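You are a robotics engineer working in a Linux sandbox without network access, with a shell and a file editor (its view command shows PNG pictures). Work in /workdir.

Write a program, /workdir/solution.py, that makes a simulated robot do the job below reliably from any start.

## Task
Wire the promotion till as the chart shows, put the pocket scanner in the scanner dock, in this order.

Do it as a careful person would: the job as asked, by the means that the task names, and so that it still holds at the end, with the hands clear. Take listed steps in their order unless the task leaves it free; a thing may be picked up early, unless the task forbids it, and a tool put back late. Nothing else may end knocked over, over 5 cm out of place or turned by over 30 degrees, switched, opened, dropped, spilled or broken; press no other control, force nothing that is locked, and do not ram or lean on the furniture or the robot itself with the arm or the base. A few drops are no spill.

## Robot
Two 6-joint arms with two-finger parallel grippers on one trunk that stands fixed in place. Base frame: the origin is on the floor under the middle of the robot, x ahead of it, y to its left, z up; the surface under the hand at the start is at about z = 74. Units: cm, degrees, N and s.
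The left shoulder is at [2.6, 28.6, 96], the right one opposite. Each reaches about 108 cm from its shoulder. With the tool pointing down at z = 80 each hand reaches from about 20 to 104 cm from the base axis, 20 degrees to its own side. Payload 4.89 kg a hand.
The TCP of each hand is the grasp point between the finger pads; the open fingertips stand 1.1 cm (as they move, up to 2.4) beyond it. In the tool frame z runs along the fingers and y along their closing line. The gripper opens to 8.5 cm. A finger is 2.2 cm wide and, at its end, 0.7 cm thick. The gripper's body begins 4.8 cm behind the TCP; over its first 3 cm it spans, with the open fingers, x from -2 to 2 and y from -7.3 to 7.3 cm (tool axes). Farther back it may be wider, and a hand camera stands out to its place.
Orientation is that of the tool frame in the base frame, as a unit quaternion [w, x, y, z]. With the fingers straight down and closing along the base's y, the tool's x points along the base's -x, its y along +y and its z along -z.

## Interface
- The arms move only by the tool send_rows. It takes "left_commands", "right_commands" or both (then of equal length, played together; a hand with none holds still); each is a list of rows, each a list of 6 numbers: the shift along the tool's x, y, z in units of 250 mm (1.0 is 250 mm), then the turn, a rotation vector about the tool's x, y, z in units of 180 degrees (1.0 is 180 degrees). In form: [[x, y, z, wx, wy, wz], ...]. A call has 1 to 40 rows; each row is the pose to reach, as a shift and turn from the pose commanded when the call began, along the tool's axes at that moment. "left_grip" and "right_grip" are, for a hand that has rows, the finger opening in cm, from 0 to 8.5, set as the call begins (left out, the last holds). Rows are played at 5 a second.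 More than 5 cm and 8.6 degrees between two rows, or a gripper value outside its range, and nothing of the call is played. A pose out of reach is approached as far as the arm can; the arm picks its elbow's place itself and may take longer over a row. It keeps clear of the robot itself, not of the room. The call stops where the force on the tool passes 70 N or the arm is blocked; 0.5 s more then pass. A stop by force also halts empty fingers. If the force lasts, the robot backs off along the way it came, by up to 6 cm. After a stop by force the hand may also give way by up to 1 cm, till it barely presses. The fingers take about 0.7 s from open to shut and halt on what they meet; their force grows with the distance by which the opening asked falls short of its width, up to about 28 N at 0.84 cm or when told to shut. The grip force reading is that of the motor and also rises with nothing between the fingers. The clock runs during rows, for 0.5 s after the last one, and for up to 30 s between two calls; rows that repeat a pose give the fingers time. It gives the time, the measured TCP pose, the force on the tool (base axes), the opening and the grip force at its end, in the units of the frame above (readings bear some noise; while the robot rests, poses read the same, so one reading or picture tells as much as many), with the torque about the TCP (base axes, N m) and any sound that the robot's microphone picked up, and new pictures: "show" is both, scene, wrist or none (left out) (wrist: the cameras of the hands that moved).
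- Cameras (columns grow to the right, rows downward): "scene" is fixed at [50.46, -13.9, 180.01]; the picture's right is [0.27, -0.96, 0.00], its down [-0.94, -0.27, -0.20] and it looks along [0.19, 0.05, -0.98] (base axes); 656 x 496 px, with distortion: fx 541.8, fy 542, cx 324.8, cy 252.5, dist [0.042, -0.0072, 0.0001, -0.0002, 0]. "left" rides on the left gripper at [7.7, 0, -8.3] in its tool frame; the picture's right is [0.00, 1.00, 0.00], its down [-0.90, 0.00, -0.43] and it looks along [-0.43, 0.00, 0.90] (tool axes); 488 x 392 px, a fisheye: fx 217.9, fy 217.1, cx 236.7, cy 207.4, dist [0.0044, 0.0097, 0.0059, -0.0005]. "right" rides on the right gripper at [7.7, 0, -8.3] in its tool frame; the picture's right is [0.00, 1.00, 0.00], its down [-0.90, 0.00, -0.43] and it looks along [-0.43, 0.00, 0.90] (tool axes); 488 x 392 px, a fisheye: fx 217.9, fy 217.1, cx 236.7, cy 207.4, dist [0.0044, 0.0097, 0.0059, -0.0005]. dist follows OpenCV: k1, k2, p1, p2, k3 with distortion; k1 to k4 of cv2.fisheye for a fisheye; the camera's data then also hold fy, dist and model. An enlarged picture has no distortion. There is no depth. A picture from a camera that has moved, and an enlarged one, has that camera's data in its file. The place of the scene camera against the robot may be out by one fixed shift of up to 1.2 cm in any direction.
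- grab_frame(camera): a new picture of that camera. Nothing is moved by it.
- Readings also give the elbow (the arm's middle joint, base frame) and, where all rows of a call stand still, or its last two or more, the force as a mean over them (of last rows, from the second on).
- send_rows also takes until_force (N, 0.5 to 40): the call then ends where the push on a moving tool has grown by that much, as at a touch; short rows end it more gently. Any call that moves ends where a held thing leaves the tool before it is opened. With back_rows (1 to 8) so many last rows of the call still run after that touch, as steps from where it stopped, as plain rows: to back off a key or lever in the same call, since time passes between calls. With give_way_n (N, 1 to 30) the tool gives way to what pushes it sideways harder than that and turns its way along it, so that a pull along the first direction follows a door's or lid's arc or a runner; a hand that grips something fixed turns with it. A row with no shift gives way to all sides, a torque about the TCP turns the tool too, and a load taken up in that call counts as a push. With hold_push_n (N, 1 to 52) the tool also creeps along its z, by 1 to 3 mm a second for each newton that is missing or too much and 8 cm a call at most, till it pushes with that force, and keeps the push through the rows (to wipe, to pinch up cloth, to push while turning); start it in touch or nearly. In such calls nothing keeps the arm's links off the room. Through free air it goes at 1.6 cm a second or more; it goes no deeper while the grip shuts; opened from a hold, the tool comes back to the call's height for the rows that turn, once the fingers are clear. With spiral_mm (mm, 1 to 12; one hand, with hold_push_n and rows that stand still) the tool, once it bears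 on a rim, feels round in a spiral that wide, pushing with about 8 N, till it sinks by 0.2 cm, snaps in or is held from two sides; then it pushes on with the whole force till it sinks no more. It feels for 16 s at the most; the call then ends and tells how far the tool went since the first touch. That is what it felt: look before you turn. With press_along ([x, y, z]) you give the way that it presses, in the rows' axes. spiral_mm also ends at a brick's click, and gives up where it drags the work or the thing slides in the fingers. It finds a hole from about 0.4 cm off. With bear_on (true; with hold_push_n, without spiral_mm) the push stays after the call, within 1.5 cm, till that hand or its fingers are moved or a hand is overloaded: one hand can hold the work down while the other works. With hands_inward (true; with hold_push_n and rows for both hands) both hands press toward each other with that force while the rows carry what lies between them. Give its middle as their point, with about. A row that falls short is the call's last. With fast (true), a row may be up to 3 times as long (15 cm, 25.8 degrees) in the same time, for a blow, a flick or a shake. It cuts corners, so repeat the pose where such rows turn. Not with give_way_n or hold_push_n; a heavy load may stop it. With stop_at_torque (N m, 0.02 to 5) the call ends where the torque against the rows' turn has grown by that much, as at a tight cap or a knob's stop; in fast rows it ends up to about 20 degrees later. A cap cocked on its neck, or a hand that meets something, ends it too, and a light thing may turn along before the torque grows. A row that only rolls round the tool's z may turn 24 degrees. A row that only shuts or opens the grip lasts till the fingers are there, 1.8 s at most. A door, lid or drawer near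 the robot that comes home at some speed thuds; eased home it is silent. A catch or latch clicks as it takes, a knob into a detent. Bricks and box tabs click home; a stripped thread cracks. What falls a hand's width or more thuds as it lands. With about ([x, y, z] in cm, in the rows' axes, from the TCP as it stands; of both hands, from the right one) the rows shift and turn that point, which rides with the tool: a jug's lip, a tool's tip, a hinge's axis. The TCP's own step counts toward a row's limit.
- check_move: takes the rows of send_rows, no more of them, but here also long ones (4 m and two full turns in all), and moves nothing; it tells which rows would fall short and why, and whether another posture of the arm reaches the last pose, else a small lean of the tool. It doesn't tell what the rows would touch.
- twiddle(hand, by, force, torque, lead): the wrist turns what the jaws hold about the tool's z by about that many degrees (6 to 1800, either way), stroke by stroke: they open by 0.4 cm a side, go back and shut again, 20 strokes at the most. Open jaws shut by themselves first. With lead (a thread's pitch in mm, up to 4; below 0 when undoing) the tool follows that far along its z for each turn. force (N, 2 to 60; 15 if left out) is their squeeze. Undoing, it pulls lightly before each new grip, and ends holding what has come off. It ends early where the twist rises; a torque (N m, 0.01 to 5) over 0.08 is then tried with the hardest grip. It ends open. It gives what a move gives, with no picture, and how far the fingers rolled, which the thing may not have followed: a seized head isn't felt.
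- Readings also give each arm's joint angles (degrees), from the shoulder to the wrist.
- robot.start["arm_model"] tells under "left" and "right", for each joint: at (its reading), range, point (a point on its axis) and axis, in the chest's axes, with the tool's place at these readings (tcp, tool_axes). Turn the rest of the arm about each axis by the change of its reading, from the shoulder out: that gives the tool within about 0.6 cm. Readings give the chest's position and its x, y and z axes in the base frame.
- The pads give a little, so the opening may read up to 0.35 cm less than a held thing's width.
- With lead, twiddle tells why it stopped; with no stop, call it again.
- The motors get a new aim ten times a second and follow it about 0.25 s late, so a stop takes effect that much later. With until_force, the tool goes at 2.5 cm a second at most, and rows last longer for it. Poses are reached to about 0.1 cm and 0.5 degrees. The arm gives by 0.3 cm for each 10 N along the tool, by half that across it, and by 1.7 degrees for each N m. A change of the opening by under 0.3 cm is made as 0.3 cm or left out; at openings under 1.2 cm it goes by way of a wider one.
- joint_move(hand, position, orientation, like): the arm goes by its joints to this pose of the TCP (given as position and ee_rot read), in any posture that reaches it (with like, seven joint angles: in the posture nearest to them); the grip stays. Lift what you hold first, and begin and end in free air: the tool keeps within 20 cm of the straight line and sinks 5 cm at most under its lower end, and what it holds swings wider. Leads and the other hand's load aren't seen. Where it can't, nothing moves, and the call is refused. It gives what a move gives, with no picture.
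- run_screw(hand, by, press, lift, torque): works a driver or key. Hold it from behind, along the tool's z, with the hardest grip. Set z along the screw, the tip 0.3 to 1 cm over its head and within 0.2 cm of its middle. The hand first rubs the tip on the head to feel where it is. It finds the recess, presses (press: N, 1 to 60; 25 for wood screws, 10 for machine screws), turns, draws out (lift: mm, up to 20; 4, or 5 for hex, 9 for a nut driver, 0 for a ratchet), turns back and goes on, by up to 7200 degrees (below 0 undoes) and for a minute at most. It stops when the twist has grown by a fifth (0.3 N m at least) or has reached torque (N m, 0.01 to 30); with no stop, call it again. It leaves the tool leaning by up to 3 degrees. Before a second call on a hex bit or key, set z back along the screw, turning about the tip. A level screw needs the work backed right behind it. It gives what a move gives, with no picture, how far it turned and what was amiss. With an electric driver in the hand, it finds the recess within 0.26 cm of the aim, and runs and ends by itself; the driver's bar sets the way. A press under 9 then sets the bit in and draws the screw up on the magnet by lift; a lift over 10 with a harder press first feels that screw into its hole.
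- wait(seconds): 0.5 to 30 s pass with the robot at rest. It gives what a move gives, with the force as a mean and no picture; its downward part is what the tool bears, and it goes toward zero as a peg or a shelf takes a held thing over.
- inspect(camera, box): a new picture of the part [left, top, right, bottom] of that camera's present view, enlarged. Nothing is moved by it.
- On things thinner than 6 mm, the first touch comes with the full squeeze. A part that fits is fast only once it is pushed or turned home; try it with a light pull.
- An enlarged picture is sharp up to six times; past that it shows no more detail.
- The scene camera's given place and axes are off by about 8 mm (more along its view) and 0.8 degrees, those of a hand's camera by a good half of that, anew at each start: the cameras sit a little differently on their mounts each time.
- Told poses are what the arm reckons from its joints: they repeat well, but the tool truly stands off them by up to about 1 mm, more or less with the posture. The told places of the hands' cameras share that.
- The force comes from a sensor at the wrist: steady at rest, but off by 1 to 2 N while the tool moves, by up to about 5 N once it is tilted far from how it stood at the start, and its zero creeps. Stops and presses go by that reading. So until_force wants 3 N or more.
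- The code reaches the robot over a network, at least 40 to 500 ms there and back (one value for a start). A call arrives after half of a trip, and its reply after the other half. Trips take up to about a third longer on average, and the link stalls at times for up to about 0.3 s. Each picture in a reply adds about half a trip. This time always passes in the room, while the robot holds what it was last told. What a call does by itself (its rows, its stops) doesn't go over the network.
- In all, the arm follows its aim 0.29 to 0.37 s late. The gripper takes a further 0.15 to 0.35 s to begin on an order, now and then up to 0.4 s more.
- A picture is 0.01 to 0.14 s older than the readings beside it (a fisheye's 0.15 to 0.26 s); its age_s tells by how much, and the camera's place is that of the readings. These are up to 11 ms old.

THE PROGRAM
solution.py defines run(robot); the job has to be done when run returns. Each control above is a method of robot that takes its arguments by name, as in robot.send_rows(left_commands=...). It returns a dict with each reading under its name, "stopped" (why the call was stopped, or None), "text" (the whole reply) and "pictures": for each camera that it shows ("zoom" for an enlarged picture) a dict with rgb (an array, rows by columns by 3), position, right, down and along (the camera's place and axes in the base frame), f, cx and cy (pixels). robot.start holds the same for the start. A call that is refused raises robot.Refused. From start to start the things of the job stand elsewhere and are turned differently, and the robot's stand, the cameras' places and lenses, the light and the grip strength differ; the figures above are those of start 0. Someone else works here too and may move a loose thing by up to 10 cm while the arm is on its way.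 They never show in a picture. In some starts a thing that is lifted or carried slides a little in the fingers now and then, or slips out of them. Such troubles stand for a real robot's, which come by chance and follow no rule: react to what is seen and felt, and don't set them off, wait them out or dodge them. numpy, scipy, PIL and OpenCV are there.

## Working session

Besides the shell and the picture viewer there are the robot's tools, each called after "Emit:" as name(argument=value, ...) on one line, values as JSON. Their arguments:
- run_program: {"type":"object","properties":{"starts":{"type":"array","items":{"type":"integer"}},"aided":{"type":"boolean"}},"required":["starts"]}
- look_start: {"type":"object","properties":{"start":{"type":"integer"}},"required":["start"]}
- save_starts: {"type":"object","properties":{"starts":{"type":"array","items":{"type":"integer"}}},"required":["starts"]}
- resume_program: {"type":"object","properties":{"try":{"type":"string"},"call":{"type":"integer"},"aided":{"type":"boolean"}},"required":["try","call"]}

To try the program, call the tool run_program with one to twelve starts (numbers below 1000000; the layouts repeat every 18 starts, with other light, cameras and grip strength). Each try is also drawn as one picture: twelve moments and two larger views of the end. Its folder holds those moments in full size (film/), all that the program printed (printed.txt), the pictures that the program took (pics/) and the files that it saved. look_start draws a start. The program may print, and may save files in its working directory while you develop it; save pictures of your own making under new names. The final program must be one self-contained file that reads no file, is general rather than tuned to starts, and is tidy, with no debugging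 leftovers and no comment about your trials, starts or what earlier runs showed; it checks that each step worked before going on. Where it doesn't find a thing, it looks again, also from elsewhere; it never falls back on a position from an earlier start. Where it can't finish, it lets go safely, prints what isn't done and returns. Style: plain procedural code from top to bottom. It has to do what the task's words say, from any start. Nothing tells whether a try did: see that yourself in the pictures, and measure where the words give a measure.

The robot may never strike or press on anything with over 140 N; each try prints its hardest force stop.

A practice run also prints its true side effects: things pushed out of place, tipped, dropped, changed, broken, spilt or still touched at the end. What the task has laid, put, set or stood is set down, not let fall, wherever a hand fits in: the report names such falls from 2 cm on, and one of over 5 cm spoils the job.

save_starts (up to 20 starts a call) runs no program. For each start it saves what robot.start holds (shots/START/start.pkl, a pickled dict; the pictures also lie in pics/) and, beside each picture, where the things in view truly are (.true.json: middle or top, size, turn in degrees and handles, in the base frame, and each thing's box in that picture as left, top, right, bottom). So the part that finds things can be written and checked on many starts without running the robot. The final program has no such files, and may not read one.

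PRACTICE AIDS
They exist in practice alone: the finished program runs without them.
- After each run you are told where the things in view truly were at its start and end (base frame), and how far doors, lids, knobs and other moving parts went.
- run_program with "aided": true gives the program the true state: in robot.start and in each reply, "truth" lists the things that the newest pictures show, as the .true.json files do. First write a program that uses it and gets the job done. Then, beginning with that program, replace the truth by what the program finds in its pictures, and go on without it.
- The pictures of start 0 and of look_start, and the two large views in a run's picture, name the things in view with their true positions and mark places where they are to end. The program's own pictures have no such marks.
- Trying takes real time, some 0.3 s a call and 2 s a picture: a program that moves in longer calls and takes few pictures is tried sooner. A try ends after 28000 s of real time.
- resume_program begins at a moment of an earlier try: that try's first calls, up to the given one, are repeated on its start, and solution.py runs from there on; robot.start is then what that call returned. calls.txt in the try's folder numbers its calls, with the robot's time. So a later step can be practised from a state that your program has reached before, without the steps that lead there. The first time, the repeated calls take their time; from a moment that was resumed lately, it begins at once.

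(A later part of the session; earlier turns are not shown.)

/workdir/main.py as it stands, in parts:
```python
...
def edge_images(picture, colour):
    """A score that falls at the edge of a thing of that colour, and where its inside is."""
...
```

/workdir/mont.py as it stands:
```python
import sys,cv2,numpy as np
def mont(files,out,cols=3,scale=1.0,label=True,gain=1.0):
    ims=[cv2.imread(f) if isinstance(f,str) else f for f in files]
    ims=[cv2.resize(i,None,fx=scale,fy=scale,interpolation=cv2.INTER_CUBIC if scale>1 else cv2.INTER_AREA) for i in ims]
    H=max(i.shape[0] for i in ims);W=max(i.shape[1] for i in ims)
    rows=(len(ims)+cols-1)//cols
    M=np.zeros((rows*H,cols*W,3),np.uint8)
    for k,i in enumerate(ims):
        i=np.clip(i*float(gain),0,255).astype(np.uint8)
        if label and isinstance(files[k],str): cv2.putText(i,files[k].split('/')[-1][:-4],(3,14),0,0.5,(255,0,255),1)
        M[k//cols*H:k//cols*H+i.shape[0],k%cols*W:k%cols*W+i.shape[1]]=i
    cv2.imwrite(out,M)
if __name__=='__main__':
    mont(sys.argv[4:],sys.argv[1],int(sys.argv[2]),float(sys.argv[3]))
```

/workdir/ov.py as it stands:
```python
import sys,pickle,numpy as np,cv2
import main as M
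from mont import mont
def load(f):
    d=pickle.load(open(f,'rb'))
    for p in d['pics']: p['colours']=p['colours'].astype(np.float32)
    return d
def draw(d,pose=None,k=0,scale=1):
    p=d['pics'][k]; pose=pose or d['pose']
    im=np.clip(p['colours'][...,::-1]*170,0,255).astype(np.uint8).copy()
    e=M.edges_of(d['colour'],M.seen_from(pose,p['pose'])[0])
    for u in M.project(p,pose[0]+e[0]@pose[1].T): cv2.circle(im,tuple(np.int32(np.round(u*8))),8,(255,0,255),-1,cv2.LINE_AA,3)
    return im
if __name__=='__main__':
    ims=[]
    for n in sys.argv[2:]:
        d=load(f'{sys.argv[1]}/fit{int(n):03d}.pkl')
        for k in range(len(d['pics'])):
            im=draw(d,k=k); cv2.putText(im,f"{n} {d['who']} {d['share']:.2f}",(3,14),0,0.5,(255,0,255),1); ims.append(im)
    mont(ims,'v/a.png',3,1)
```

Emit:
run_program(starts=[0,2,12,3,5,6,8,9,10,11,13,14], aided=true)

```text
start 0: the program ran to its end; ended at 823 s after 499 calls; force stops 0; side effects: none; picture: runs/011_start0/film.png
truly, at the start (base frame, cm): yellow lead middle [64.3, 16.2, 74.5]; yellow plug middle [72.2, 13.5, 74.6], turned -67.0 degrees; yellow plug middle [68.0, 23.5, 74.6], turned -70.0 degrees; blue lead middle [64.2, 22.3, 74.3]; blue plug middle [71.8, 8.9, 74.6], turned -91.0 degrees; blue plug middle [74.5, 34.9, 74.6], turned -93.0 degrees; green lead middle [56.8, 22.0, 70.5]; green plug middle [67.7, 2.3, 74.9], turned -95.0 degrees; green plug middle [66.5, 42.5, 74.9], turned -81.0 degrees; white lead middle [64.8, -16.7, 74.2]; white plug middle [74.7, 0.0, 74.6], turned -90.0 degrees; white plug middle [74.4, -33.3, 74.6], turned -91.0 degrees; red lead middle [66.4, -24.6, 74.4]; red plug middle [67.8, -14.9, 74.6], turned -55.0 degrees; red plug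 middle [75.9, -28.0, 74.6], turned -66.0 degrees; pocket scanner middle [75.3, -44.3, 79.0], turned 90.0 degrees
truly, at the end (base frame, cm): yellow lead middle [73.5, 16.9, 76.6]; yellow plug middle [79.8, 11.4, 77.0], turned -90.0 degrees; yellow plug middle [79.8, 22.4, 77.0], turned -90.0 degrees; blue lead middle [70.7, 20.3, 75.3]; blue plug middle [79.6, 7.2, 77.0], turned -90.0 degrees; blue plug middle [79.6, 33.5, 77.0], turned -90.0 degrees; green lead middle [67.6, 23.2, 75.0]; green plug middle [79.6, 2.9, 77.0], turned -89.0 degrees; green plug middle [79.6, 44.0, 77.0], turned -90.0 degrees; white lead middle [69.8, -17.8, 75.1]; white plug middle [79.6, -1.2, 77.0], turned -90.0 degrees; white plug middle [79.5, -34.5, 77.0], turned -90.0 degrees; red lead middle [73.2, -12.4, 76.5]; red plug middle [79.5, -5.4, 77.0], turned -90.0 degrees; red plug middle [79.5, -19.5, 77.0], turned -90.0 degrees; pocket scanner middle [85.7, -34.7, 81.6], turned 90.0 degrees

start 2: the program ran to its end; ended at 1059 s after 519 calls; force stops 0; side effects: none; picture: runs/011_start2/film.png
truly, at the start (base frame, cm): yellow lead middle [69.0, 36.4, 74.3]; yellow plug middle [75.1, 30.7, 74.6], turned -91.0 degrees; yellow plug middle [75.3, 41.8, 74.6], turned -91.0 degrees; blue lead middle [62.8, 39.2, 74.3]; blue plug middle [68.7, 24.5, 74.6], turned -103.0 degrees; blue plug middle [74.6, 50.0, 74.6], turned -103.0 degrees; green lead middle [61.0, 38.6, 74.3]; green plug middle [75.4, 19.8, 74.6], turned -84.0 degrees; green plug middle [70.6, 60.5, 74.6], turned -80.0 degrees; white lead middle [64.5, -14.1, 74.3]; white plug middle [71.5, 4.0, 74.6], turned -81.0 degrees; white plug middle [76.7, -29.0, 74.6], turned -81.0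 degrees; red lead middle [67.1, 2.1, 74.3]; red plug middle [72.0, 10.2, 74.6], turned -79.0 degrees; red plug middle [74.7, -3.6, 74.6], turned -79.0 degrees; pocket scanner middle [75.0, -10.6, 79.0], turned -109.0 degrees
truly, at the end (base frame, cm): yellow lead middle [73.5, 31.9, 76.7]; yellow plug middle [79.7, 26.4, 77.0], turned -90.0 degrees; yellow plug middle [79.7, 37.5, 77.0], turned -90.0 degrees; blue lead middle [70.5, 35.5, 75.4]; blue plug middle [79.6, 22.2, 77.0], turned -90.0 degrees; blue plug middle [79.6, 48.5, 77.0], turned -90.0 degrees; green lead middle [69.1, 37.6, 75.0]; green plug middle [79.6, 18.0, 77.0], turned -90.0 degrees; green plug middle [79.6, 59.0, 77.0], turned -90.0 degrees; white lead middle [70.0, -2.8, 75.1]; white plug middle [79.6, 13.8, 77.0], turned -90.0 degrees; white plug middle [79.6, -19.5, 77.0], turned -90.0 degrees; red lead middle [73.2, 2.5, 76.5]; red plug middle [79.6, 9.6, 77.0], turned -90.0 degrees; red plug middle [79.5, -4.5, 77.0], turned -90.0 degrees; pocket scanner middle [85.6, -19.5, 81.6], turned -90.0 degrees

start 12: the program ran to its end; ended at 1775 s after 913 calls; force stops 0; side effects: none; picture: runs/011_start12/film.png
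truly, at the start (base frame, cm): yellow lead middle [66.3, 28.4, 74.3]; yellow plug middle [73.9, 24.9, 74.6], turned -73.0 degrees; yellow plug middle [70.7, 35.5, 74.6], turned -73.0 degrees; blue lead middle [64.9, 30.6, 74.3]; blue plug middle [76.5, 19.7, 74.6], turned -78.0 degrees; blue plug middle [70.9, 45.4, 74.6], turned -78.0 degrees; green lead middle [57.1, 37.0, 72.2]; green plug middle [65.3, 15.1, 74.7], turned -101.0 degrees; green plug middle [71.2, 55.5, 74.6], turned -94.0 degrees; white lead middle [59.9, -8.0, 74.2]; white plug middle [65.9, 10.3, 74.6], turned -78.0 degrees; white plug middle [72.9, -22.3, 74.6], turned -78.0 degrees; red lead middle [65.4, -9.0, 74.3]; red plug middle [67.0, 0.3, 74.6], turned -57.0 degrees; red plug middle [74.6, -11.5, 74.6], turned -57.0 degrees; pocket scanner middle [80.8, -0.6, 79.0], turned 128.0 degrees
truly, at the end (base frame, cm): yellow lead middle [73.5, 26.9, 76.6]; yellow plug middle [79.8, 21.3, 77.0], turned -90.0 degrees; yellow plug middle [79.8, 32.5, 77.0], turned -90.0 degrees; blue lead middle [70.7, 30.3, 75.3]; blue plug middle [79.6, 17.1, 77.0], turned -90.0 degrees; blue plug middle [79.6, 43.5, 77.0], turned -90.0 degrees; green lead middle [67.6, 33.7, 75.0]; green plug middle [79.6, 13.0, 77.0], turned -90.0 degrees; green plug middle [79.6, 54.0, 77.0], turned -90.0 degrees; white lead middle [69.8, -7.7, 75.1]; white plug middle [79.6, 8.7, 77.0], turned -90.0 degrees; white plug middle [79.5, -24.5, 77.0], turned -90.0 degrees; red lead middle [70.3, -4.1, 75.5]; red plug middle [73.6, 3.5, 74.6], turned -82.0 degrees; red plug middle [79.5, -9.5, 77.0], turned -90.0 degrees; pocket scanner middle [80.8, -0.6, 79.0], turned 128.0 degrees

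start 3: the program ran to its end; ended at 775 s after 499 calls; force stops 0; side effects: none; picture: runs/011_start3/film.png
truly, at the start (base frame, cm): yellow lead middle [66.0, 38.7, 74.3]; yellow plug middle [71.8, 32.6, 74.6], turned -95.0 degrees; yellow plug middle [72.6, 43.7, 74.6], turned -96.0 degrees; blue lead middle [65.3, 40.5, 74.3]; blue plug middle [75.9, 28.5, 74.6], turned -84.0 degrees; blue plug middle [72.8, 54.6, 74.6], turned -83.0 degrees; green lead middle [62.8, 44.5, 74.2]; green plug middle [75.3, 24.5, 74.6], turned -87.0 degrees; green plug middle [73.4, 65.5, 74.6], turned -87.0 degrees; white lead middle [64.9, 0.9, 74.2]; white plug middle [72.8, 18.6, 74.6], turned -83.0 degrees; white plug middle [76.8, -14.5, 74.6], turned -83.0 degrees; red lead middle [64.9, 3.1, 74.3]; red plug middle [71.4, 10.0, 74.6], turned -93.0 degrees; red plug middle [71.1, -4.2, 74.6], turned -91.0 degrees; pocket scanner middle [78.1, -24.7, 79.0], turned -95.0 degrees
truly, at the end (base frame, cm): yellow lead middle [73.5, 36.9, 76.7]; yellow plug middle [79.8, 31.4, 77.0], turned -90.0 degrees; yellow plug middle [79.8, 42.5, 77.0], turned -90.0 degrees; blue lead middle [70.7, 40.4, 75.3]; blue plug middle [79.6, 27.2, 77.0], turned -90.0 degrees; blue plug middle [79.6, 53.5, 77.0], turned -90.0 degrees; green lead middle [67.6, 43.5, 75.0]; green plug middle [79.6, 23.0, 77.0], turned -90.0 degrees; green plug middle [79.6, 64.0, 77.0], turned -90.0 degrees; white lead middle [69.9, 2.1, 75.1]; white plug middle [79.6, 18.7, 77.0], turned -90.0 degrees; white plug middle [79.5, -14.5, 77.0], turned -90.0 degrees; red lead middle [73.2, 7.5, 76.5]; red plug middle [79.6, 14.5, 77.0], turned -90.0 degrees; red plug middle [79.6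, 0.4, 77.0], turned -90.0 degrees; pocket scanner middle [85.5, -14.4, 81.6], turned -90.0 degrees

start 5: the program ran to its end; ended at 878 s after 535 calls; force stops 0; side effects: none; picture: runs/011_start5/film.png
truly, at the start (base frame, cm): yellow lead middle [62.6, 25.2, 74.3]; yellow plug middle [67.7, 18.6, 74.6], turned -101.0 degrees; yellow plug middle [69.8, 29.4, 74.6], turned -101.0 degrees; blue lead middle [58.9, 26.7, 74.1]; blue plug middle [68.2, 13.9, 74.6], turned -88.0 degrees; blue plug middle [67.8, 40.1, 74.6], turned -86.0 degrees; green lead middle [59.3, 28.4, 74.1]; green plug middle [68.6, 8.0, 74.6], turned -94.0 degrees; green plug middle [72.9, 48.8, 74.6], turned -93.0 degrees; white lead middle [62.9, -13.3, 74.2]; white plug middle [73.1, 3.0, 74.6], turned -92.0 degrees; white plug middle [72.1, -30.3, 74.6], turned -92.0 degrees; red lead middle [66.6, -11.0, 74.3]; red plug middle [71.5, -2.8, 74.6], turned -78.0 degrees; red plug middle [74.3, -16.6, 74.6], turned -78.0 degrees; pocket scanner middle [72.2, -23.5, 79.0], turned -164.0 degrees
truly, at the end (base frame, cm): yellow lead middle [73.5, 21.9, 76.6]; yellow plug middle [79.8, 16.4, 77.0], turned -90.0 degrees; yellow plug middle [79.8, 27.5, 77.0], turned -90.0 degrees; blue lead middle [70.5, 25.4, 75.4]; blue plug middle [79.6, 12.2, 77.0], turned -90.0 degrees; blue plug middle [79.6, 38.5, 77.0], turned -90.0 degrees; green lead middle [69.1, 28.7, 75.0]; green plug middle [79.6, 8.0, 77.0], turned -90.0 degrees; green plug middle [79.6, 49.0, 77.0], turned -90.0 degrees; white lead middle [70.0, -12.9, 75.1]; white plug middle [79.6, 3.7, 77.0], turned -90.0 degrees; white plug middle [79.5, -29.6, 77.0], turned -90.0 degrees; red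 lead middle [73.2, -7.5, 76.5]; red plug middle [79.6, -0.4, 77.0], turned -90.0 degrees; red plug middle [79.5, -14.5, 77.0], turned -90.0 degrees; pocket scanner middle [85.5, -29.6, 81.6], turned -90.0 degrees

start 6: the program ran to its end; ended at 962 s after 530 calls; force stops 0; side effects: none; picture: runs/011_start6/film.png
truly, at the start (base frame, cm): yellow lead middle [66.2, 32.5, 74.3]; yellow plug middle [73.7, 29.8, 74.6], turned -66.0 degrees; yellow plug middle [70.5, 39.6, 74.6], turned -72.0 degrees; blue lead middle [63.3, 34.6, 74.3]; blue plug middle [75.5, 24.0, 74.6], turned -81.0 degrees; blue plug middle [69.2, 49.4, 74.6], turned -73.0 degrees; green lead middle [58.8, 40.6, 73.9]; green plug middle [66.7, 18.5, 74.6], turned -99.0 degrees; green plug middle [73.4, 59.0, 74.6], turned -99.0 degrees; white lead middle [60.0, -4.3, 74.2]; white plug middle [68.6, 13.0, 74.6], turned -86.0 degrees; white plug middle [70.9, -20.2, 74.6], turned -86.0 degrees; red lead middle [65.5, -4.9, 74.3]; red plug middle [72.4, 1.6, 74.6], turned -94.0 degrees; red plug middle [71.4, -12.4, 74.6], turned -94.0 degrees; pocket scanner middle [76.8, -8.5, 79.0], turned 178.0 degrees
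truly, at the end (base frame, cm): yellow lead middle [73.5, 31.9, 76.6]; yellow plug middle [79.8, 26.4, 77.0], turned -90.0 degrees; yellow plug middle [79.8, 37.5, 77.0], turned -90.0 degrees; blue lead middle [70.7, 35.3, 75.3]; blue plug middle [79.6, 22.2, 77.0], turned -90.0 degrees; blue plug middle [79.6, 48.5, 77.0], turned -90.0 degrees; green lead middle [67.6, 38.7, 75.0]; green plug middle [79.6, 18.0, 77.0], turned -90.0 degrees; green plug middle [79.6, 59.0, 77.0], turned -90.0 degrees; white lead middle [69.9, -2.9, 75.1]; white plug middle [79.6, 13.7, 77.0], turned -90.0 degrees; white plug middle [79.5, -19.5, 77.0], turned -90.0 degrees; red lead middle [73.2, 2.5, 76.5]; red plug middle [79.6, 9.5, 77.0], turned -90.0 degrees; red plug middle [79.6, -4.5, 77.0], turned -90.0 degrees; pocket scanner middle [85.5, -19.7, 81.6], turned 90.0 degrees

start 8: the program ran to its end; ended at 1142 s after 713 calls; force stops 0; side effects: none; picture: runs/011_start8/film.png
truly, at the start (base frame, cm): yellow lead middle [63.9, 25.8, 74.5]; yellow plug middle [71.7, 22.6, 74.6], turned -71.0 degrees; yellow plug middle [67.9, 33.1, 74.6], turned -71.0 degrees; blue lead middle [67.0, 30.4, 74.3]; blue plug middle [75.4, 16.9, 74.6], turned -92.0 degrees; blue plug middle [76.5, 43.2, 74.6], turned -92.0 degrees; green lead middle [54.1, 31.2, 68.5]; green plug middle [65.1, 13.3, 75.0], turned -87.0 degrees; green plug middle [59.9, 55.4, 74.7], turned -52.0 degrees; white lead middle [63.8, -7.8, 74.2]; white plug middle [72.8, 9.3, 74.6], turned -87.0 degrees; white plug middle [74.3, -23.9, 74.6], turned -87.0 degrees; red lead middle [64.4, -6.0, 74.3]; red plug middle [69.6, 2.0, 74.6], turned -81.0 degrees; red plug middle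 [71.8, -11.9, 74.6], turned -81.0 degrees; pocket scanner middle [72.8, -3.3, 79.0], turned 71.0 degrees
truly, at the end (base frame, cm): yellow lead middle [73.5, 26.9, 76.6]; yellow plug middle [79.8, 21.4, 77.0], turned -90.0 degrees; yellow plug middle [79.7, 32.5, 77.0], turned -90.0 degrees; blue lead middle [70.7, 30.4, 75.3]; blue plug middle [79.6, 17.2, 77.0], turned -90.0 degrees; blue plug middle [79.6, 43.5, 77.0], turned -90.0 degrees; green lead middle [67.6, 33.7, 75.0]; green plug middle [79.6, 13.0, 77.0], turned -90.0 degrees; green plug middle [79.6, 54.0, 77.0], turned -90.0 degrees; white lead middle [67.2, -7.1, 74.7]; white plug middle [79.6, 8.8, 77.0], turned -90.0 degrees; white plug middle [74.3, -23.9, 74.6], turned -90.0 degrees; red lead middle [73.2, -2.4, 76.5]; red plug middle [79.6, 4.6, 77.0], turned -90.0 degrees; red plug middle [79.6, -9.5, 77.0], turned -90.0 degrees; pocket scanner middle [90.4, -39.6, 79.0], turned 90.0 degrees

start 9: the program ran to its end; ended at 848 s after 489 calls; force stops 0; side effects: none; picture: runs/011_start9/film.png
truly, at the start (base frame, cm): yellow lead middle [65.6, 43.3, 74.3]; yellow plug middle [67.3, 35.1, 74.6], turned -127.0 degrees; yellow plug middle [73.9, 44.1, 74.6], turned -127.0 degrees; blue lead middle [63.7, 39.7, 74.3]; blue plug middle [73.1, 26.9, 74.6], turned -88.0 degrees; blue plug middle [72.3, 53.1, 74.6], turned -88.0 degrees; green lead middle [59.5, 40.0, 74.1]; green plug middle [75.5, 22.8, 74.6], turned -76.0 degrees; green plug middle [65.8, 62.6, 74.6], turned -76.0 degrees; white lead middle [62.9, 0.1, 74.2]; white plug middle [68.8, 18.4, 74.6], turned -78.0 degrees; white plug middle [76.0, -14.1, 74.6], turned -78.0 degrees; red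 lead middle [65.5, 3.1, 74.3]; red plug middle [73.3, 8.6, 74.6], turned -102.0 degrees; red plug middle [70.2, -5.1, 74.6], turned -102.0 degrees; pocket scanner middle [83.3, -25.4, 79.0], turned 25.0 degrees
truly, at the end (base frame, cm): yellow lead middle [73.5, 36.9, 76.6]; yellow plug middle [79.8, 31.4, 77.0], turned -90.0 degrees; yellow plug middle [79.8, 42.5, 77.0], turned -90.0 degrees; blue lead middle [70.7, 40.3, 75.3]; blue plug middle [79.6, 27.2, 77.0], turned -90.0 degrees; blue plug middle [79.6, 53.5, 77.0], turned -90.0 degrees; green lead middle [67.6, 43.2, 75.0]; green plug middle [79.6, 23.0, 77.0], turned -90.0 degrees; green plug middle [79.6, 64.0, 77.0], turned -90.0 degrees; white lead middle [70.0, 2.1, 75.1]; white plug middle [79.6, 18.7, 77.0], turned -90.0 degrees; white plug middle [79.5, -14.5, 77.0], turned -90.0 degrees; red lead middle [73.2, 7.5, 76.5]; red plug middle [79.6, 14.5, 77.0], turned -90.0 degrees; red plug middle [79.6, 0.4, 77.0], turned -90.0 degrees; pocket scanner middle [85.5, -14.4, 81.6], turned 90.0 degrees

start 10: the program ran to its end; ended at 1046 s after 657 calls; force stops 0; side effects: none; picture: runs/011_start10/film.png
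truly, at the start (base frame, cm): yellow lead middle [71.3, 34.7, 74.3]; yellow plug middle [76.1, 27.9, 74.6], turned -102.0 degrees; yellow plug middle [78.5, 38.8, 74.6], turned -103.0 degrees; blue lead middle [70.7, 37.0, 74.3]; blue plug middle [79.8, 23.9, 74.6], turned -90.0 degrees; blue plug middle [79.7, 50.2, 74.6], turned -90.0 degrees; green lead middle [60.6, 30.8, 70.2]; green plug middle [72.8, 11.9, 74.9], turned -91.0 degrees; green plug middle [68.7, 52.2, 74.8], turned -77.0 degrees; white lead middle [67.4, 3.3, 74.2]; white plug middle [81.6, 16.3, 74.6], turned -107.0 degrees; white plug middle [71.8, -15.5, 74.6], turned -107.0 degrees; red lead middle [73.4, -4.9, 74.3]; red plug middle [79.9, 2.0, 74.6], turned -91.0 degrees; red plug middle [79.7, -12.1, 74.6], turned -91.0 degrees; pocket scanner middle [78.9, -31.1, 79.0], turned -144.0 degrees
truly, at the end (base frame, cm): yellow lead middle [78.6, 31.7, 76.7]; yellow plug middle [84.8, 26.3, 77.0], turned -89.0 degrees; yellow plug middle [84.8, 37.4, 77.0], turned -89.0 degrees; blue lead middle [75.8, 35.3, 75.3]; blue plug middle [84.6, 22.1, 77.0], turned -90.0 degrees; blue plug middle [84.6, 48.5, 77.0], turned -90.0 degrees; green lead middle [75.6, 35.8, 74.8]; green plug middle [84.6, 18.0, 77.1], turned 177.0 degrees; green plug middle [84.6, 59.0, 77.0], turned -90.0 degrees; white lead middle [74.7, -2.8, 75.1]; white plug middle [84.6, 13.8, 77.0], turned -90.0 degrees; white plug middle [84.5, -19.5, 77.0], turned -90.0 degrees; red lead middle [78.2, 2.5, 76.5]; red plug middle [84.6, 9.5, 77.0], turned -90.0 degrees; red plug middle [84.5, -4.5, 77.0], turned -90.0 degrees; pocket scanner middle [90.6, -19.5, 81.6], turned -90.0 degrees

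start 11: the program ran to its end; ended at 963 s after 540 calls; force stops 0; side effects: none; picture: runs/011_start11/film.png
truly, at the start (base frame, cm): yellow lead middle [68.5, 23.7, 74.3]; yellow plug middle [73.0, 16.6, 74.6], turned -106.0 degrees; yellow plug middle [76.0, 27.3, 74.6], turned -106.0 degrees; blue lead middle [59.6, 29.2, 74.2]; blue plug middle [65.5, 14.3, 74.6], turned -103.0 degrees; blue plug middle [71.3, 40.0, 74.6], turned -103.0 degrees; green lead middle [56.6, 29.3, 70.5]; green plug middle [67.7, 9.7, 74.9], turned -94.0 degrees; green plug middle [66.3, 50.0, 74.9], turned -80.0 degrees; white lead middle [64.5, -11.5, 74.2]; white plug middle [74.3, 5.2, 74.6], turned -87.0 degrees; white plug middle [74.6, -28.1, 74.6], turned -91.0 degrees; red lead middle [65.4, -4.4, 74.3]; red plug middle [73.5, 0.0, 74.6], turned -112.0 degrees; red plug middle [69.2, -13.3, 74.6], turned -110.0 degrees; pocket scanner middle [76.2, -8.0, 79.0], turned -65.0 degrees
truly, at the end (base frame, cm): yellow lead middle [73.5, 21.9, 76.6]; yellow plug middle [79.8, 16.3, 77.0], turned -90.0 degrees; yellow plug middle [79.8, 27.4, 77.0], turned -90.0 degrees; blue lead middle [70.7, 25.3, 75.3]; blue plug middle [79.6, 12.2, 77.0], turned -90.0 degrees; blue plug middle [79.6, 38.5, 77.0], turned -90.0 degrees; green lead middle [67.6, 28.3, 75.0]; green plug middle [79.6, 8.0, 77.0], turned -90.0 degrees; green plug middle [79.6, 49.0, 77.0], turned -90.0 degrees; white lead middle [69.9, -13.0, 75.3]; white plug middle [79.6, 3.7, 77.0], turned -90.0 degrees; white plug middle [79.5, -29.5, 77.0], turned -90.0 degrees; red lead middle [73.2, -7.5, 76.4]; red plug middle [79.5, -0.4, 77.0], turned -90.0 degrees; red plug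 middle [79.5, -14.5, 77.0], turned -90.0 degrees; pocket scanner middle [85.6, -29.5, 81.6], turned -90.0 degrees

start 13: the program ran to its end; ended at 818 s after 502 calls; force stops 0; side effects: none; picture: runs/011_start13/film.png
truly, at the start (base frame, cm): yellow lead middle [70.8, 27.5, 74.3]; yellow plug middle [74.7, 20.2, 74.6], turned -110.0 degrees; yellow plug middle [78.6, 30.6, 74.6], turned -110.0 degrees; blue lead middle [70.2, 25.9, 74.3]; blue plug middle [78.3, 12.2, 74.6], turned -94.0 degrees; blue plug middle [80.1, 38.4, 74.6], turned -94.0 degrees; green lead middle [67.3, 28.0, 74.2]; green plug middle [78.4, 7.2, 74.6], turned -91.0 degrees; green plug middle [79.2, 48.2, 74.6], turned -91.0 degrees; white lead middle [72.9, -21.5, 74.2]; white plug middle [81.3, -4.1, 74.6], turned -87.0 degrees; white plug middle [83.9, -37.3, 74.6], turned -85.0 degrees; red lead middle [72.0, -6.7, 74.5]; red plug middle [78.1, -0.1, 74.6], turned -93.0 degrees; red plug middle [78.9, -12.8, 74.6], turned -83.0 degrees; pocket scanner middle [80.0, -22.6, 79.0], turned 49.0 degrees
truly, at the end (base frame, cm): yellow lead middle [78.5, 21.9, 76.6]; yellow plug middle [84.8, 16.4, 77.0], turned -90.0 degrees; yellow plug middle [84.8, 27.5, 77.0], turned -90.0 degrees; blue lead middle [75.7, 25.3, 75.3]; blue plug middle [84.6, 12.2, 77.0], turned -90.0 degrees; blue plug middle [84.6, 38.5, 77.0], turned -90.0 degrees; green lead middle [72.6, 28.5, 74.9]; green plug middle [84.6, 8.0, 77.0], turned -90.0 degrees; green plug middle [84.6, 49.0, 77.0], turned -90.0 degrees; white lead middle [76.3, -13.7, 75.5]; white plug middle [84.5, 3.7, 76.9], turned -90.0 degrees; white plug middle [84.5, -29.5, 77.0], turned -90.0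 degrees; red lead middle [78.2, -7.4, 76.1]; red plug middle [84.6, -0.4, 77.0], turned -90.0 degrees; red plug middle [84.5, -14.5, 77.0], turned -90.0 degrees; pocket scanner middle [90.6, -29.4, 81.6], turned 90.0 degrees

start 14: the program ran to its end; ended at 950 s after 487 calls; force stops 0; side effects: none; picture: runs/011_start14/film.png
truly, at the start (base frame, cm): yellow lead middle [71.8, 19.7, 74.3]; yellow plug middle [76.6, 12.9, 74.6], turned -103.0 degrees; yellow plug middle [79.1, 23.7, 74.6], turned -103.0 degrees; blue lead middle [67.9, 23.7, 74.3]; blue plug middle [70.5, 7.9, 74.6], turned -115.0 degrees; blue plug middle [81.6, 31.8, 74.6], turned -115.0 degrees; green lead middle [63.7, 24.0, 73.8]; green plug middle [73.2, 2.5, 74.6], turned -95.0 degrees; green plug middle [77.0, 43.3, 74.6], turned -95.0 degrees; white lead middle [69.1, -18.2, 74.3]; white plug middle [80.5, -1.9, 74.6], turned -91.0 degrees; white plug middle [77.6, -35.0, 74.6], turned -94.0 degrees; red lead middle [69.9, -18.1, 74.4]; red plug middle [73.2, -9.7, 74.7], turned -71.0 degrees; red plug middle [78.6, -21.7, 74.6], turned -65.0 degrees; pocket scanner middle [89.6, -46.0, 79.0], turned 103.0 degrees
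truly, at the end (base frame, cm): yellow lead middle [78.5, 16.9, 76.7]; yellow plug middle [84.8, 11.4, 77.0], turned -90.0 degrees; yellow plug middle [84.8, 22.4, 77.0], turned -90.0 degrees; blue lead middle [75.7, 20.3, 75.3]; blue plug middle [84.6, 7.1, 77.0], turned -90.0 degrees; blue plug middle [84.6, 33.5, 77.0], turned -90.0 degrees; green lead middle [72.6, 23.7, 75.0]; green plug middle [84.6, 3.0, 77.0], turned -90.0 degrees; green plug middle [84.6, 44.0, 77.0], turned -90.0 degrees; white lead middle [76.3, -17.4, 75.7]; white plug middle [84.6, -1.2, 77.0], turned -90.0 degrees; white plug middle [84.5, -34.5, 77.0], turned -90.0 degrees; red lead middle [78.2, -12.5, 76.2]; red plug middle [84.5, -5.4, 77.0], turned -90.0 degrees; red plug middle [84.5, -19.5, 77.0], turned -90.0 degrees; pocket scanner middle [90.6, -34.5, 81.6], turned 90.0 degrees
```

```bash
cd /workdir; python3 brief.py runs/011_start*/printed.txt | sed -E 's/ ;[0-9]+ [A-Za-z]+\/[a-z] ok( ;|$)/ ;/g; s/ ;[0-9]+ [A-Za-z]+\/[a-z] ok( ;|$)/ ;/g; s/( ;)+/ ;/g' | grep -v "^The till" | cut -c1-1000
```

```text
== 011_start0
 ;80 SCAN/w ;212 DISPLAY/b ok ;337 dock/w ok ;403 PRINT/r ok |6 docked:T
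== 011_start10
 |6 ;79 printer/r ;208 display/b ok ;310 SCAN/w |5 SIDLET ok THUD ;416 printer/r ok chk(BELL/g)None ;493 BELL/g NOGRIP NOPICK ;513 BELL/g LEFT NOCARRY chk(BELL/g)None ;544 BELL/g LEFT NOGRIP NOPICK ;563 BELL/g ok |6 docked:T
== 011_start11
 |6 ;80 PRINT/r ;209 DISPLAY/b ok ;339 dock/w MISS0.13 |4 chk(dock/w)None ;440 printer/r |5 ok |6 docked:T
== 011_start12
 pick:N pick:N pick:N pick:N clear:F ;80 printer/r ;179 DISPLAY/b |5 SIDLET ok ;281 BELL/g |24 ok ;318 dock/w |24 ok ;417 PRINT/r NOCARRY chk(PRINT/r)None ;446 PRINT/r NOCARRY chk(PRINT/r)None ;475 PRINT/r NOCARRY chk(PRINT/r)None ;504 PRINT/r NOCARRY chk(PRINT/r)None chk(CARD/y)0.16 chk(PRINT/r)None ;579 PRINT/r NOCARRY chk(PRINT/r)None ;608 PRINT/r NOCARRY chk(PRINT/r)None ;637 PRINT/r NOCARRY chk(PRINT/r)None ;666 PRINT/r NOCARRY chk(PRINT/r)None chk(CARD/y)0.16 chk(PRINT/r)None ;741 PRINT/r NOCARRY chk(PRINT/r)None ;770 PRINT/r NOCARRY chk(PRINT/r)None ;799 PRINT/r NOCARRY chk(PRINT/r)None ;828 PRINT/r NOCARRY chk(PRINT/r)None chk(CARD/y)0.17 MISS0.02 AGAIN chk(PRINT/r)None
Not done: the red lead is not in the till's PRINT socket; the scanner is not docked, as the wiring comes first.
== 011_start13
 |6 ;84 PRINT/r ;213 DISPLAY/b ok ;340 SCAN/w ok ;375 PRINT/r |24 ok ;405 printer/r ok |6 docked:T
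== 011_start14
 ;82 SCAN/w ;207 DISPLAY/b ok ;329 dock/w ok ;392 PRINT/r ok |6 docked:T
== 011_start2
 |6 ;94 printer/r ;228 DISPLAY/b ok ;358 SCAN/w ok ;426 PRINT/r ok |6 docked:T
== 011_start3
 ;80 dock/w ;207 display/b ok ;336 SCAN/w ok ;403 printer/r ok |6 docked:T
== 011_start5
 |6 ;80 PRINT/r ;150 CARD/y |5 SIDLET ok ;276 BELL/g ok ;340 dock/w |24 MISS-0.92 |4 chk(dock/w)None ;438 PRINT/r ok |6 docked:T
== 011_start6
 |6 ;108 printer/r ;145 CARD/y |24 ok ;270 bell/g ok ;402 PRINT/r ok ;433 printer/r ok |6 docked:T
== 011_start8
 ;80 printer/r ;208 DISPLAY/b ok ;315 dock/w NOPICK ;334 dock/w NOPICK ;353 dock/w NOPICK ;372 dock/w NOPICK ;460 PRINT/r ok chk(dock/w)None ;535 dock/w NOPICK ;546 dock/w NOPICK ;557 dock/w NOPICK ;568 dock/w NOPICK chk(dock/w)None ;625 dock/w NOPICK ;636 dock/w NOPICK ;647 dock/w NOPICK ;658 dock/w NOPICK chk(dock/w)None
Not done: the white lead is not in the scanner dock; the scanner is not docked, as the wiring comes first.
== 011_start9
 |6 ;80 dock/w ;206 display/b ok ;238 BELL/g |24 ok ;332 SCAN/w |24 ok ;395 printer/r ok |6 docked:T
```

```bash
cd /workdir && sed -n '/^\[315|/,/^\[353|/p' runs/011_start8/printed.txt | cut -c1-200; echo; sed -n '/^\[340|/,/^\[372|/p' runs/011_start5/printed.txt | grep "fit\|push" | cut -c1-200; echo;  sed -n '/^\[339|/,/^\[372|/p' runs/011_start11/printed.txt | grep "fit\|push\|meas" | cut -c1-200; echo; grep -h "fit_lying_plug white" runs/01[01]*/printed.txt | sed -E 's/.*share ([0-9.]+) (n[0-9]+).*ERR (.*) tilt.*/\1 \2 \3/' | sort | awk '{printf "%s | ", $0} NR%3==0 {print ""}' | head -24
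```

```text
[315|523] measure_socket right the scanner dock/white -> True <[ 81.01 -24.47  77.  ] [0. 0. 0.]>
[326|539] find_plug right the scanner dock/white the till's SCAN socket/white -> <[ 63.18 -11.65  74.6 ] [  0.    0.  -67.5]> 
[330|545]   fit029 fit_lying_plug white <[ 63.73 -11.68  74.64] [-14.4  -1.8 -49.6]> share 0.46 n1 0.1s ERR [-10.6   12.26   0.04] yaw -52.6 tilt 90 z [74.0, 75.2]
[330|545]   fit030 fit_lying_plug white <[ 63.33 -12.45  74.52] [ -5.3  -3.1 -87.8]> share 0.54 n9 0.5s ERR [-10.97  11.5   -0.08] yaw 89.2 tilt 90 z [74.0, 75.2]
[330|545] pick_plug right white -> None 
[334|553] measure_socket right the scanner dock/white -> True <[ 80.99 -24.44  77.  ] [0.  0.  0.1]>
[345|568] find_plug right the scanner dock/white the till's SCAN socket/white -> <[ 62.7 -10.7  74.6] [  0.   0. -75.]> 
[349|574]   fit031 fit_lying_plug white <[ 62.28 -10.35  74.72] [  4.4   1.5 -84.9]> share 0.36 n1 0.1s ERR [-12.02  13.6    0.12] yaw -87.9 tilt 90 z [74.0, 75.2]
[349|574]   fit032 fit_lying_plug white <[62.04 -9.27 74.98] [ 89.9  -1.3 -87.5]> share 0.50 n9 0.5s ERR [-12.27  14.68   0.38] yaw 89.5 tilt 90 z [74.0, 75.2]
[349|574] pick_plug right white -> None 
[353|583] measure_socket right the scanner dock/white -> True <[ 81.02 -24.44  77.  ] [ 0.  0. -0.]>

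[347|569]   fit033 fit_lying_plug white <[ 69.2  -36.55  74.57] [  0.7  -0.8 -42.6]> share 0.77 n1 0.1s ERR [ 0.47 -0.41 -0.04] yaw 0.4 tilt 90 z [74.0, 75.2]
[347|569]   fit034 fit_lying_plug white <[ 68.8  -36.18  74.56] [ -0.1  -1.  -42.7]> share 0.83 n9 0.4s ERR [ 0.07 -0.05 -0.04] yaw 0.3 tilt 90 z [74.0, 75.2]
[350|572]   fit035 fit_lying_plug white <[ 68.79 -36.17  74.6 ] [  0.2  -6.7 -42.8]> share 0.85 n1 0.1s ERR [ 0.06 -0.04 -0.  ] yaw 0.2 tilt 90 z [74.0, 75.2]
[350|572]   fit036 fit_lying_plug white <[ 68.79 -36.17  74.6 ] [  0.1  -6.7 -42.8]> share 0.84 n9 0.4s ERR [ 0.06 -0.04 -0.  ] yaw 0.2 tilt 90 z [74.0, 75.2]
[358|586]   fit037 fit_held_plug white <[ 76.74 -29.61  76.71] [-0.2  4.7  0.5]> share 0.52 n1 0.1s ERR [ 0.29 -0.01 -0.19] yaw 0.5 tilt 83 z [76.1, 77.8]
[358|586] fit_held_plug right white -> <[-0.53 -0.04  2.78] [ 180.   -19.5 -179.9]> 
[360|592] push_home right the scanner dock/white -> False rel [-0.92  0.03 -0.05] heldy -0.04
[368|607]   fit038 sticks_out white <[ 78.88 -29.57  77.  ] [ 5.6 -2.3  5.6]> share 0.57 n3 0.1s ERR [4.23 0.03 2.4 ] yaw 5.6 tilt 90 z [74.0, 75.2]
[372|613]   fit039 sticks_out white <[ 78.83 -29.54  77.  ] [-6.  -0.6 -5.2]> share 0.49 n3 0.1s ERR [4.18 0.07 2.4 ] yaw -5.2 tilt 90 z [74.0, 75.2]

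[339|605] measure_socket right the scanner dock/white -> True <[ 80.85 -29.47  77.  ] [ 0.   0.  -0.1]>
[348|618]   fit033 fit_lying_plug white <[ 71.4  -33.91  74.6 ] [ -0.5   0.3 -37. ]> share 0.83 n1 0.1s ERR [-0.14  0.02  0.  ] yaw -0.0 tilt 90 z [74.0, 75.2]
[348|618]   fit034 fit_lying_plug white <[ 71.81 -34.22  74.63] [ -0.5  -2.3 -37.1]> share 0.78 n9 0.4s ERR [ 0.27 -0.29  0.03] yaw -0.1 tilt 90 z [74.0, 75.2]
[351|621]   fit035 fit_lying_plug white <[ 71.79 -34.14  74.56] [  2.1   1.9 -36.9]> share 0.73 n1 0.1s ERR [ 0.25 -0.22 -0.04] yaw 0.1 tilt 90 z [74.0, 75.2]
[351|621]   fit036 fit_lying_plug white <[ 71.75 -34.09  74.66] [  3.1   4.9 -36.7]> share 0.77 n9 0.4s ERR [ 0.21 -0.16  0.07] yaw 0.3 tilt 90 z [74.0, 75.2]
[359|636]   fit037 fit_held_plug white <[ 76.12 -29.41  77.17] [-0.2  1.5 -0. ]> share 0.39 n1 0.1s ERR [0.07 0.09 0.27] yaw -0.0 tilt 95 z [76.1, 77.7]
[359|636]   fit038 fit_held_plug white <[ 76.71 -29.46  76.95] [-0.2 10.  -0. ]> share 0.54 n9 0.4s ERR [0.66 0.04 0.05] yaw -0.0 tilt 95 z [76.1, 77.7]
[359|636] fit_held_plug right white -> <[-0.74  0.03  2.39] [-180.   -25.1  179.9]> 
[362|647] push_home right the scanner dock/white -> False rel [ 0.13  0.02 -0.02] heldy 0.03
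[370|662]   fit039 sticks_out white <[ 78.81 -29.56  76.99] [-0.4  1.1 -0.1]> share 0.58 n3 0.2s ERR [ 4.56 -0.06  2.39] yaw -0.1 tilt 90 z [74.0, 75.2]
[374|669]   fit040 sticks_out white <[ 78.74 -29.52  77.  ] [5.2 0.  3.5]> share 0.51 n3 0.1s ERR [ 4.49 -0.03  2.4 ] yaw 3.5 tilt 90 z [74.0, 75.2]
[378|676] measure_socket right the scanner dock/white -> True <[ 80.86 -29.47  77.  ] [ 0.   0.  -0.2]>
[385|686]   fit041 fit_lying_plug white <[ 74.14 -29.38  74.68] [-0.8  2.5 -0. ]> share 0.97 n1 0.0s ERR [-0.11  0.12  0.08] yaw -0.0 tilt 90 z [74.0, 75.2]
[388|688]   fit042 fit_lying_plug white <[ 74.11 -29.39  74.67] [0.2 1.3 0. ]> share 0.97 n1 0.1s ERR [-0.14  0.11  0.07] yaw 0.0 tilt 90 z [74.0, 75.2]
[394|699]   fit043 fit_held_plug white <[ 76.58 -29.45  76.9 ] [ 0.3  0.9 -0.2]> share 0.64 n1 0.1s ERR [ 0.13  0.05 -0.09] yaw -0.2 tilt 91 z [76.4, 77.7]
[394|699] fit_held_plug right white -> <[-0.58  0.02  2.49] [-180.   -16.1  180. ]> 
[397|709] push_home right the scanner dock/white -> True rel [-0.02  0.01  0.01] heldy 0.02
[403|719]   fit044 sticks_out white <[ 79.43 -29.44  77.  ] [-0.4  1.4 -0.2]> share 0.95 n3 0.1s ERR [-0.12  0.06  0.  ] yaw -0.2 tilt 90 z [76.4, 77.6]
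[411|732] measure_socket right the till's PRINT socket/red -> True <[80.85 -0.39 77.  ] [ 0.   0.  -0.2]>
[418|742]   fit045 fit_lying_plug red <[73.45  0.1  74.58] [  0.3  -0.5 -22.6]> share 1.00 n1 0.0s ERR [-0.1   0.02 -0.02] yaw -0.6 tilt 90 z [74.0, 75.2]
[421|744]   fit046 fit_lying_plug red <[73.44  0.08 74.57] [  0.3  -0.3 -22.6]> share 1.00 n1 0.0s ERR [-0.11  0.   -0.03] yaw -0.6 tilt 90 z [74.0, 75.2]
[427|755]   fit047 fit_held_plug red <[76.56 -0.38 76.79] [-0.1 -2.3 -0.3]> share 0.74 n1 0.0s ERR [ 0.01  0.03 -0.21] yaw 0.7 tilt 90 z [76.3, 77.6]
[427|755] fit_held_plug right red -> <[-0.47  0.    2.51] [-180.   -12.6 -180. ]> 
[430|765] push_home right the till's PRINT socket/red -> True rel [-0.02  0.04  0.06] heldy 0.00
[436|775]   fit048 sticks_out red <[79.48 -0.34 77.  ] [-0.   1.  -0.2]> share 0.99 n3 0.1s ERR [-0.07  0.06  0.  ] yaw -0.2 tilt 89 z [76.4, 77.6]
[440|782] measure_socket right the receipt printer/red -> True <[ 80.85 -14.47  77.  ] [ 0.   0.  -0.3]>
[453|801]   fit049 fit_lying_plug red <[ 69.25 -13.46  74.58] [  0.2  -0.2 -29.6]> share 0.99 n1 0.0s ERR [-0.09  0.07 -0.02] yaw -0.6 tilt 90 z [74.0, 75.2]
[456|804]   fit050 fit_lying_plug red <[ 69.22 -13.48  74.59] [  0.3   0.1 -29.6]> share 0.96 n1 0.0s ERR [-0.13  0.04 -0.01] yaw -0.6 tilt 90 z [74.0, 75.2]
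[462|815]   fit051 fit_held_plug red <[ 76.5  -14.44  76.85] [ 0.1 -4.1 -0.7]> share 0.63 n1 0.0s ERR [-0.05  0.06 -0.16] yaw 0.3 tilt 92 z [76.3, 77.7]
[462|815] fit_held_plug right red -> <[-0.23  0.01  2.71] [ 180.   -10.9 -179.9]> 
[465|825] push_home right the receipt printer/red -> True rel [ 0.09  0.01 -0.04] heldy 0.01
[471|835]   fit052 sticks_out red <[ 79.48 -14.46  77.  ] [-0.4  0.5 -0.2]> share 0.99 n3 0.1s ERR [-0.07  0.04  0.  ] yaw -0.2 tilt 90 z [76.4, 77.6]
[474|840]   fit053 sticks_out green <[79.74 48.99 77.  ] [-0.   0.3  0. ]> share 0.99 n18 0.5s ERR [ 0.14 -0.01  0.  ] yaw 0.0 tilt 90 z [76.4, 77.6]
[478|848]   fit054 sticks_out blue <[79.72 38.5  77.  ] [0.1 1.1 0.1]> share 0.99 n3 0.1s ERR [0.07 0.   0.  ] yaw 0.1 tilt 90 z [76.4, 77.6]
[484|860]   fit055 sticks_out yellow <[79.73 27.48 77.  ] [0.1 0.4 0.1]> share 0.99 n3 0.1s ERR [ 0.08  0.08 -0.  ] yaw 0.1 tilt 90 z [76.4, 77.6]
[488|866]   fit056 sticks_out yellow <[79.75 16.36 77.  ] [0.2 0.9 0.3]> share 0.99 n3 0.1s ERR [ 0.1   0.06 -0.  ] yaw 0.3 tilt 89 z [76.4, 77.7]
[492|873]   fit057 sticks_out blue <[79.72 12.18 77.  ] [ 0.3  0.7 -0. ]> share 0.99 n3 0.1s ERR [ 0.07 -0.02  0.  ] yaw -0.0 tilt 90 z [76.4, 77.6]
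[496|880]   fit058 sticks_out green <[79.71  7.98 77.  ] [-0.2  0.5  0.2]> share 0.99 n18 0.5s ERR [ 0.11 -0.02  0.  ] yaw 0.2 tilt 89 z [76.4, 77.7]
[500|886]   fit059 sticks_out white <[79.71  3.75 77.  ] [0.2 1.2 0.1]> share 0.99 n3 0.1s ERR [0.06 0.05 0.  ] yaw 0.1 tilt 90 z [76.4, 77.6]
[505|899]   fit060 sticks_out red <[79.48 -0.36 77.  ] [ 0.1  0.6 -0.1]> share 0.99 n3 0.1s ERR [-0.07  0.04  0.  ] yaw -0.1 tilt 90 z [76.4, 77.6]
[509|906]   fit061 sticks_out red <[ 79.46 -14.47  77.  ] [-0.4  0.4 -0.2]> share 0.99 n3 0.1s ERR [-0.09  0.03  0.  ] yaw -0.2 tilt 90 z [76.4, 77.6]
[513|912]   fit062 sticks_out white <[ 79.42 -29.44  77.  ] [-0.1  1.2 -0.2]> share 0.95 n3 0.1s ERR [-0.13  0.06  0.  ] yaw -0.2 tilt 90 z [76.4, 77.6]
[520|924]   fit063 find_scanner teal <[ 90.65 -44.55  79.05] [ 0.   0.1 -0.6]> share 0.91 n6 0.3s ERR [-0.15  0.05  0.05] yaw 0.4 tilt 0 z [74.0, 84.0]
[526|929]   fit064 pick_scanner teal <[ 90.72 -44.51  79.04] [ 0.1  0.3 -1.1]> share 0.91 n1 0.0s ERR [-0.08  0.09  0.04] yaw -0.1 tilt 0 z [74.0, 84.0]
[531|944]   fit065 fit_held_scanner teal <[ 85.58 -29.48  86.12] [ 0.1  0.9 -0.3]> share 0.77 n12 0.3s ERR [-0.02  0.02 -0.08] yaw -0.3 tilt 0 z [81.2, 91.2]
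[531|944] fit_held_scanner -> <[0.99 0.   3.14] [179.8 -20.1 179.9]> 
[539|960]   fit066 is_docked teal <[ 85.43 -29.43  81.63] [ 0.  -0.2  0.2]> share 0.66 n1 0.0s ERR [-0.17  0.07  0.03] yaw 0.2 tilt 0 z [76.6, 86.6]

0.26 n1 [-11.92  13.41   0.13] yaw -82.7 | 0.30 n1 [-11.94  13.49   0.29] yaw -85.1 | 0.36 n1 [-12.02  13.6    0.12] yaw -87.9 | 
0.38 n9 [-11.99  13.69  -0.05] yaw -86.3 | 0.46 n1 [-10.6   12.26   0.04] yaw -52.6 | 0.50 n9 [-12.26  14.66   0.35] yaw 89.5 | 
0.50 n9 [-12.27  14.68   0.38] yaw 89.5 | 0.54 n9 [-10.97  11.5   -0.08] yaw 89.2 | 0.67 n1 [ 0.65 -0.07  0.1 ] yaw -0.2 | 
0.71 n1 [ 0.39 -0.06  0.07] yaw -0.6 | 0.72 n1 [ 0.46 -0.11  0.01] yaw -0.2 | 0.72 n1 [0.65 0.29 0.08] yaw 0.5 | 
0.73 n1 [ 0.25 -0.22 -0.04] yaw 0.1 | 0.73 n1 [ 0.38 -0.18  0.06] yaw 0.3 | 0.74 n1 [ 0.53  0.03 -0.05] yaw -0.1 | 
0.74 n1 [0.05 0.11 0.16] yaw -0.4 | 0.74 n1 [0.55 0.07 0.01] yaw -0.4 | 0.75 n1 [ 0.55 -0.15 -0.04] yaw -0.1 | 
0.75 n1 [0.18 0.25 0.01] yaw -0.1 | 0.75 n1 [0.21 0.26 0.05] yaw -0.2 | 0.75 n1 [0.27 0.06 0.1 ] yaw -0.3 | 
0.77 n1 [ 0.47 -0.41 -0.04] yaw 0.4 | 0.77 n1 [0.36 0.2  0.04] yaw -0.4 | 0.77 n9 [ 0.21 -0.16  0.07] yaw 0.3 | 
0.78 n9 [ 0.27 -0.29  0.03] yaw -0.1 | 0.80 n1 [ 0.74 -0.06 -0.05] yaw 0.0 | 0.81 n1 [ 0.12 -0.04 -0.06] yaw -0.0 | 
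0.81 n9 [ 0.11 -0.04 -0.06] yaw -0.0 | 0.83 n1 [-0.14  0.02  0.  ] yaw -0.0 | 0.83 n9 [ 0.07 -0.05 -0.04] yaw 0.3 | 
0.84 n9 [ 0.06 -0.04 -0.  ] yaw 0.2 | 0.85 n1 [ 0.06 -0.04 -0.  ] yaw 0.2 | 0.88 n9 [ 0.1  -0.01 -0.03] yaw -0.3 | 
0.90 n9 [ 0.15 -0.03  0.01] yaw -0.3 | 0.91 n9 [ 0.13  0.08 -0.06] yaw 0.1 | 0.94 n1 [ 0.05 -0.04 -0.01] yaw 0.2 | 
0.95 n9 [-0.18  0.05  0.08] yaw -0.5 | 0.96 n1 [ 0.03 -0.04 -0.02] yaw 0.1 | 0.96 n1 [ 0.06 -0.16  0.04] yaw 0.3 | 
0.96 n1 [-0.   -0.02  0.07] yaw -0.5 | 0.96 n1 [-0.   -0.16 -0.01] yaw 0.1 | 0.97 n1 [ 0.13 -0.    0.06] yaw 0.2 | 
0.97 n1 [-0.11  0.12  0.08] yaw -0.0 | 0.97 n1 [-0.14  0.11  0.07] yaw 0.0 | 0.97 n1 [-0.18  0.04  0.03] yaw -0.8 | 
0.97 n1 [-0.18 -0.1  -0.01] yaw -0.1 | 0.97 n1 [-0.19 -0.    0.  ] yaw -0.7 | 0.97 n1 [-0.2  -0.08 -0.03] yaw -0.7 | 
0.97 n1 [0.18 0.06 0.04] yaw -0.1 | 0.97 n9 [ 0.   -0.04  0.06] yaw -0.5 | 0.97 n9 [ 0.13  0.17 -0.  ] yaw 0.6 | 
0.97 n9 [-0.12 -0.09  0.02] yaw -0.1 | 0.98 n1 [ 0.05 -0.02  0.06] yaw -0.5 | 0.98 n1 [ 0.09 -0.05  0.02] yaw -0.3 | 
0.98 n1 [ 0.13 -0.03  0.08] yaw -0.7 | 0.98 n1 [ 0.14 -0.08  0.07] yaw -0.4 | 0.98 n1 [-0.09  0.03  0.04] yaw -0.2 | 
0.98 n1 [-0.14  0.07  0.05] yaw -0.8 | 0.98 n1 [0.06 0.07 0.06] yaw -0.2 | 0.98 n1 [0.22 0.06 0.01] yaw 0.0 | 
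0.98 n9 [ 0.02  0.02 -0.  ] yaw -0.5 | 0.98 n9 [-0.01 -0.17  0.05] yaw 0.2 | 0.99 n1 [ 0.04 -0.04  0.03] yaw -0.4 | 
0.99 n1 [ 0.07 -0.02  0.01] yaw 0.4 | 0.99 n1 [ 0.07 -0.04 -0.  ] yaw -0.3 | 0.99 n1 [ 0.08 -0.    0.01] yaw -0.2 | 
0.99 n1 [ 0.08 -0.01  0.07] yaw 0.0 | 0.99 n1 [ 0.13 -0.    0.01] yaw -0.3 | 0.99 n1 [ 0.15  0.05 -0.03] yaw 0.3 | 
0.99 n1 [-0.   -0.05 -0.  ] yaw 0.4 | 0.99 n1 [-0.03  0.04  0.05] yaw -0.2 | 0.99 n1 [-0.05  0.02  0.01] yaw 0.1 | 
```

```bash
cd /workdir && ls runs/011_start8/pics | grep png | awk -F_ '$1>330 && $1<375' | tr '\n' ' '; python3 - <<'EOF'
import cv2,glob,numpy as np
import main as M
from ov import load,draw
from mont import mont
ims=[]
for f in ('011_start5/fit035','011_start11/fit036','011_start8/fit029'):
    d=load('runs/'+f+'.pkl'); p=d['pics'][0]
    sc,li=M.edge_images(p,'white')
    ims+=[draw(d),cv2.cvtColor(np.uint8(np.clip(sc*500+60,0,255)),8),cv2.cvtColor(np.uint8(li*255),8)]
mont(ims,'v/a.png',3,0.8)
EOF
```

```text
331_zoom.png 339_zoom.png 344_right.png 346_right.png 348_right.png 350_right.png 352_right.png 355_left.png 360_zoom.png 363_right.png 365_right.png 367_right.png 369_right.png 371_right.png 
```

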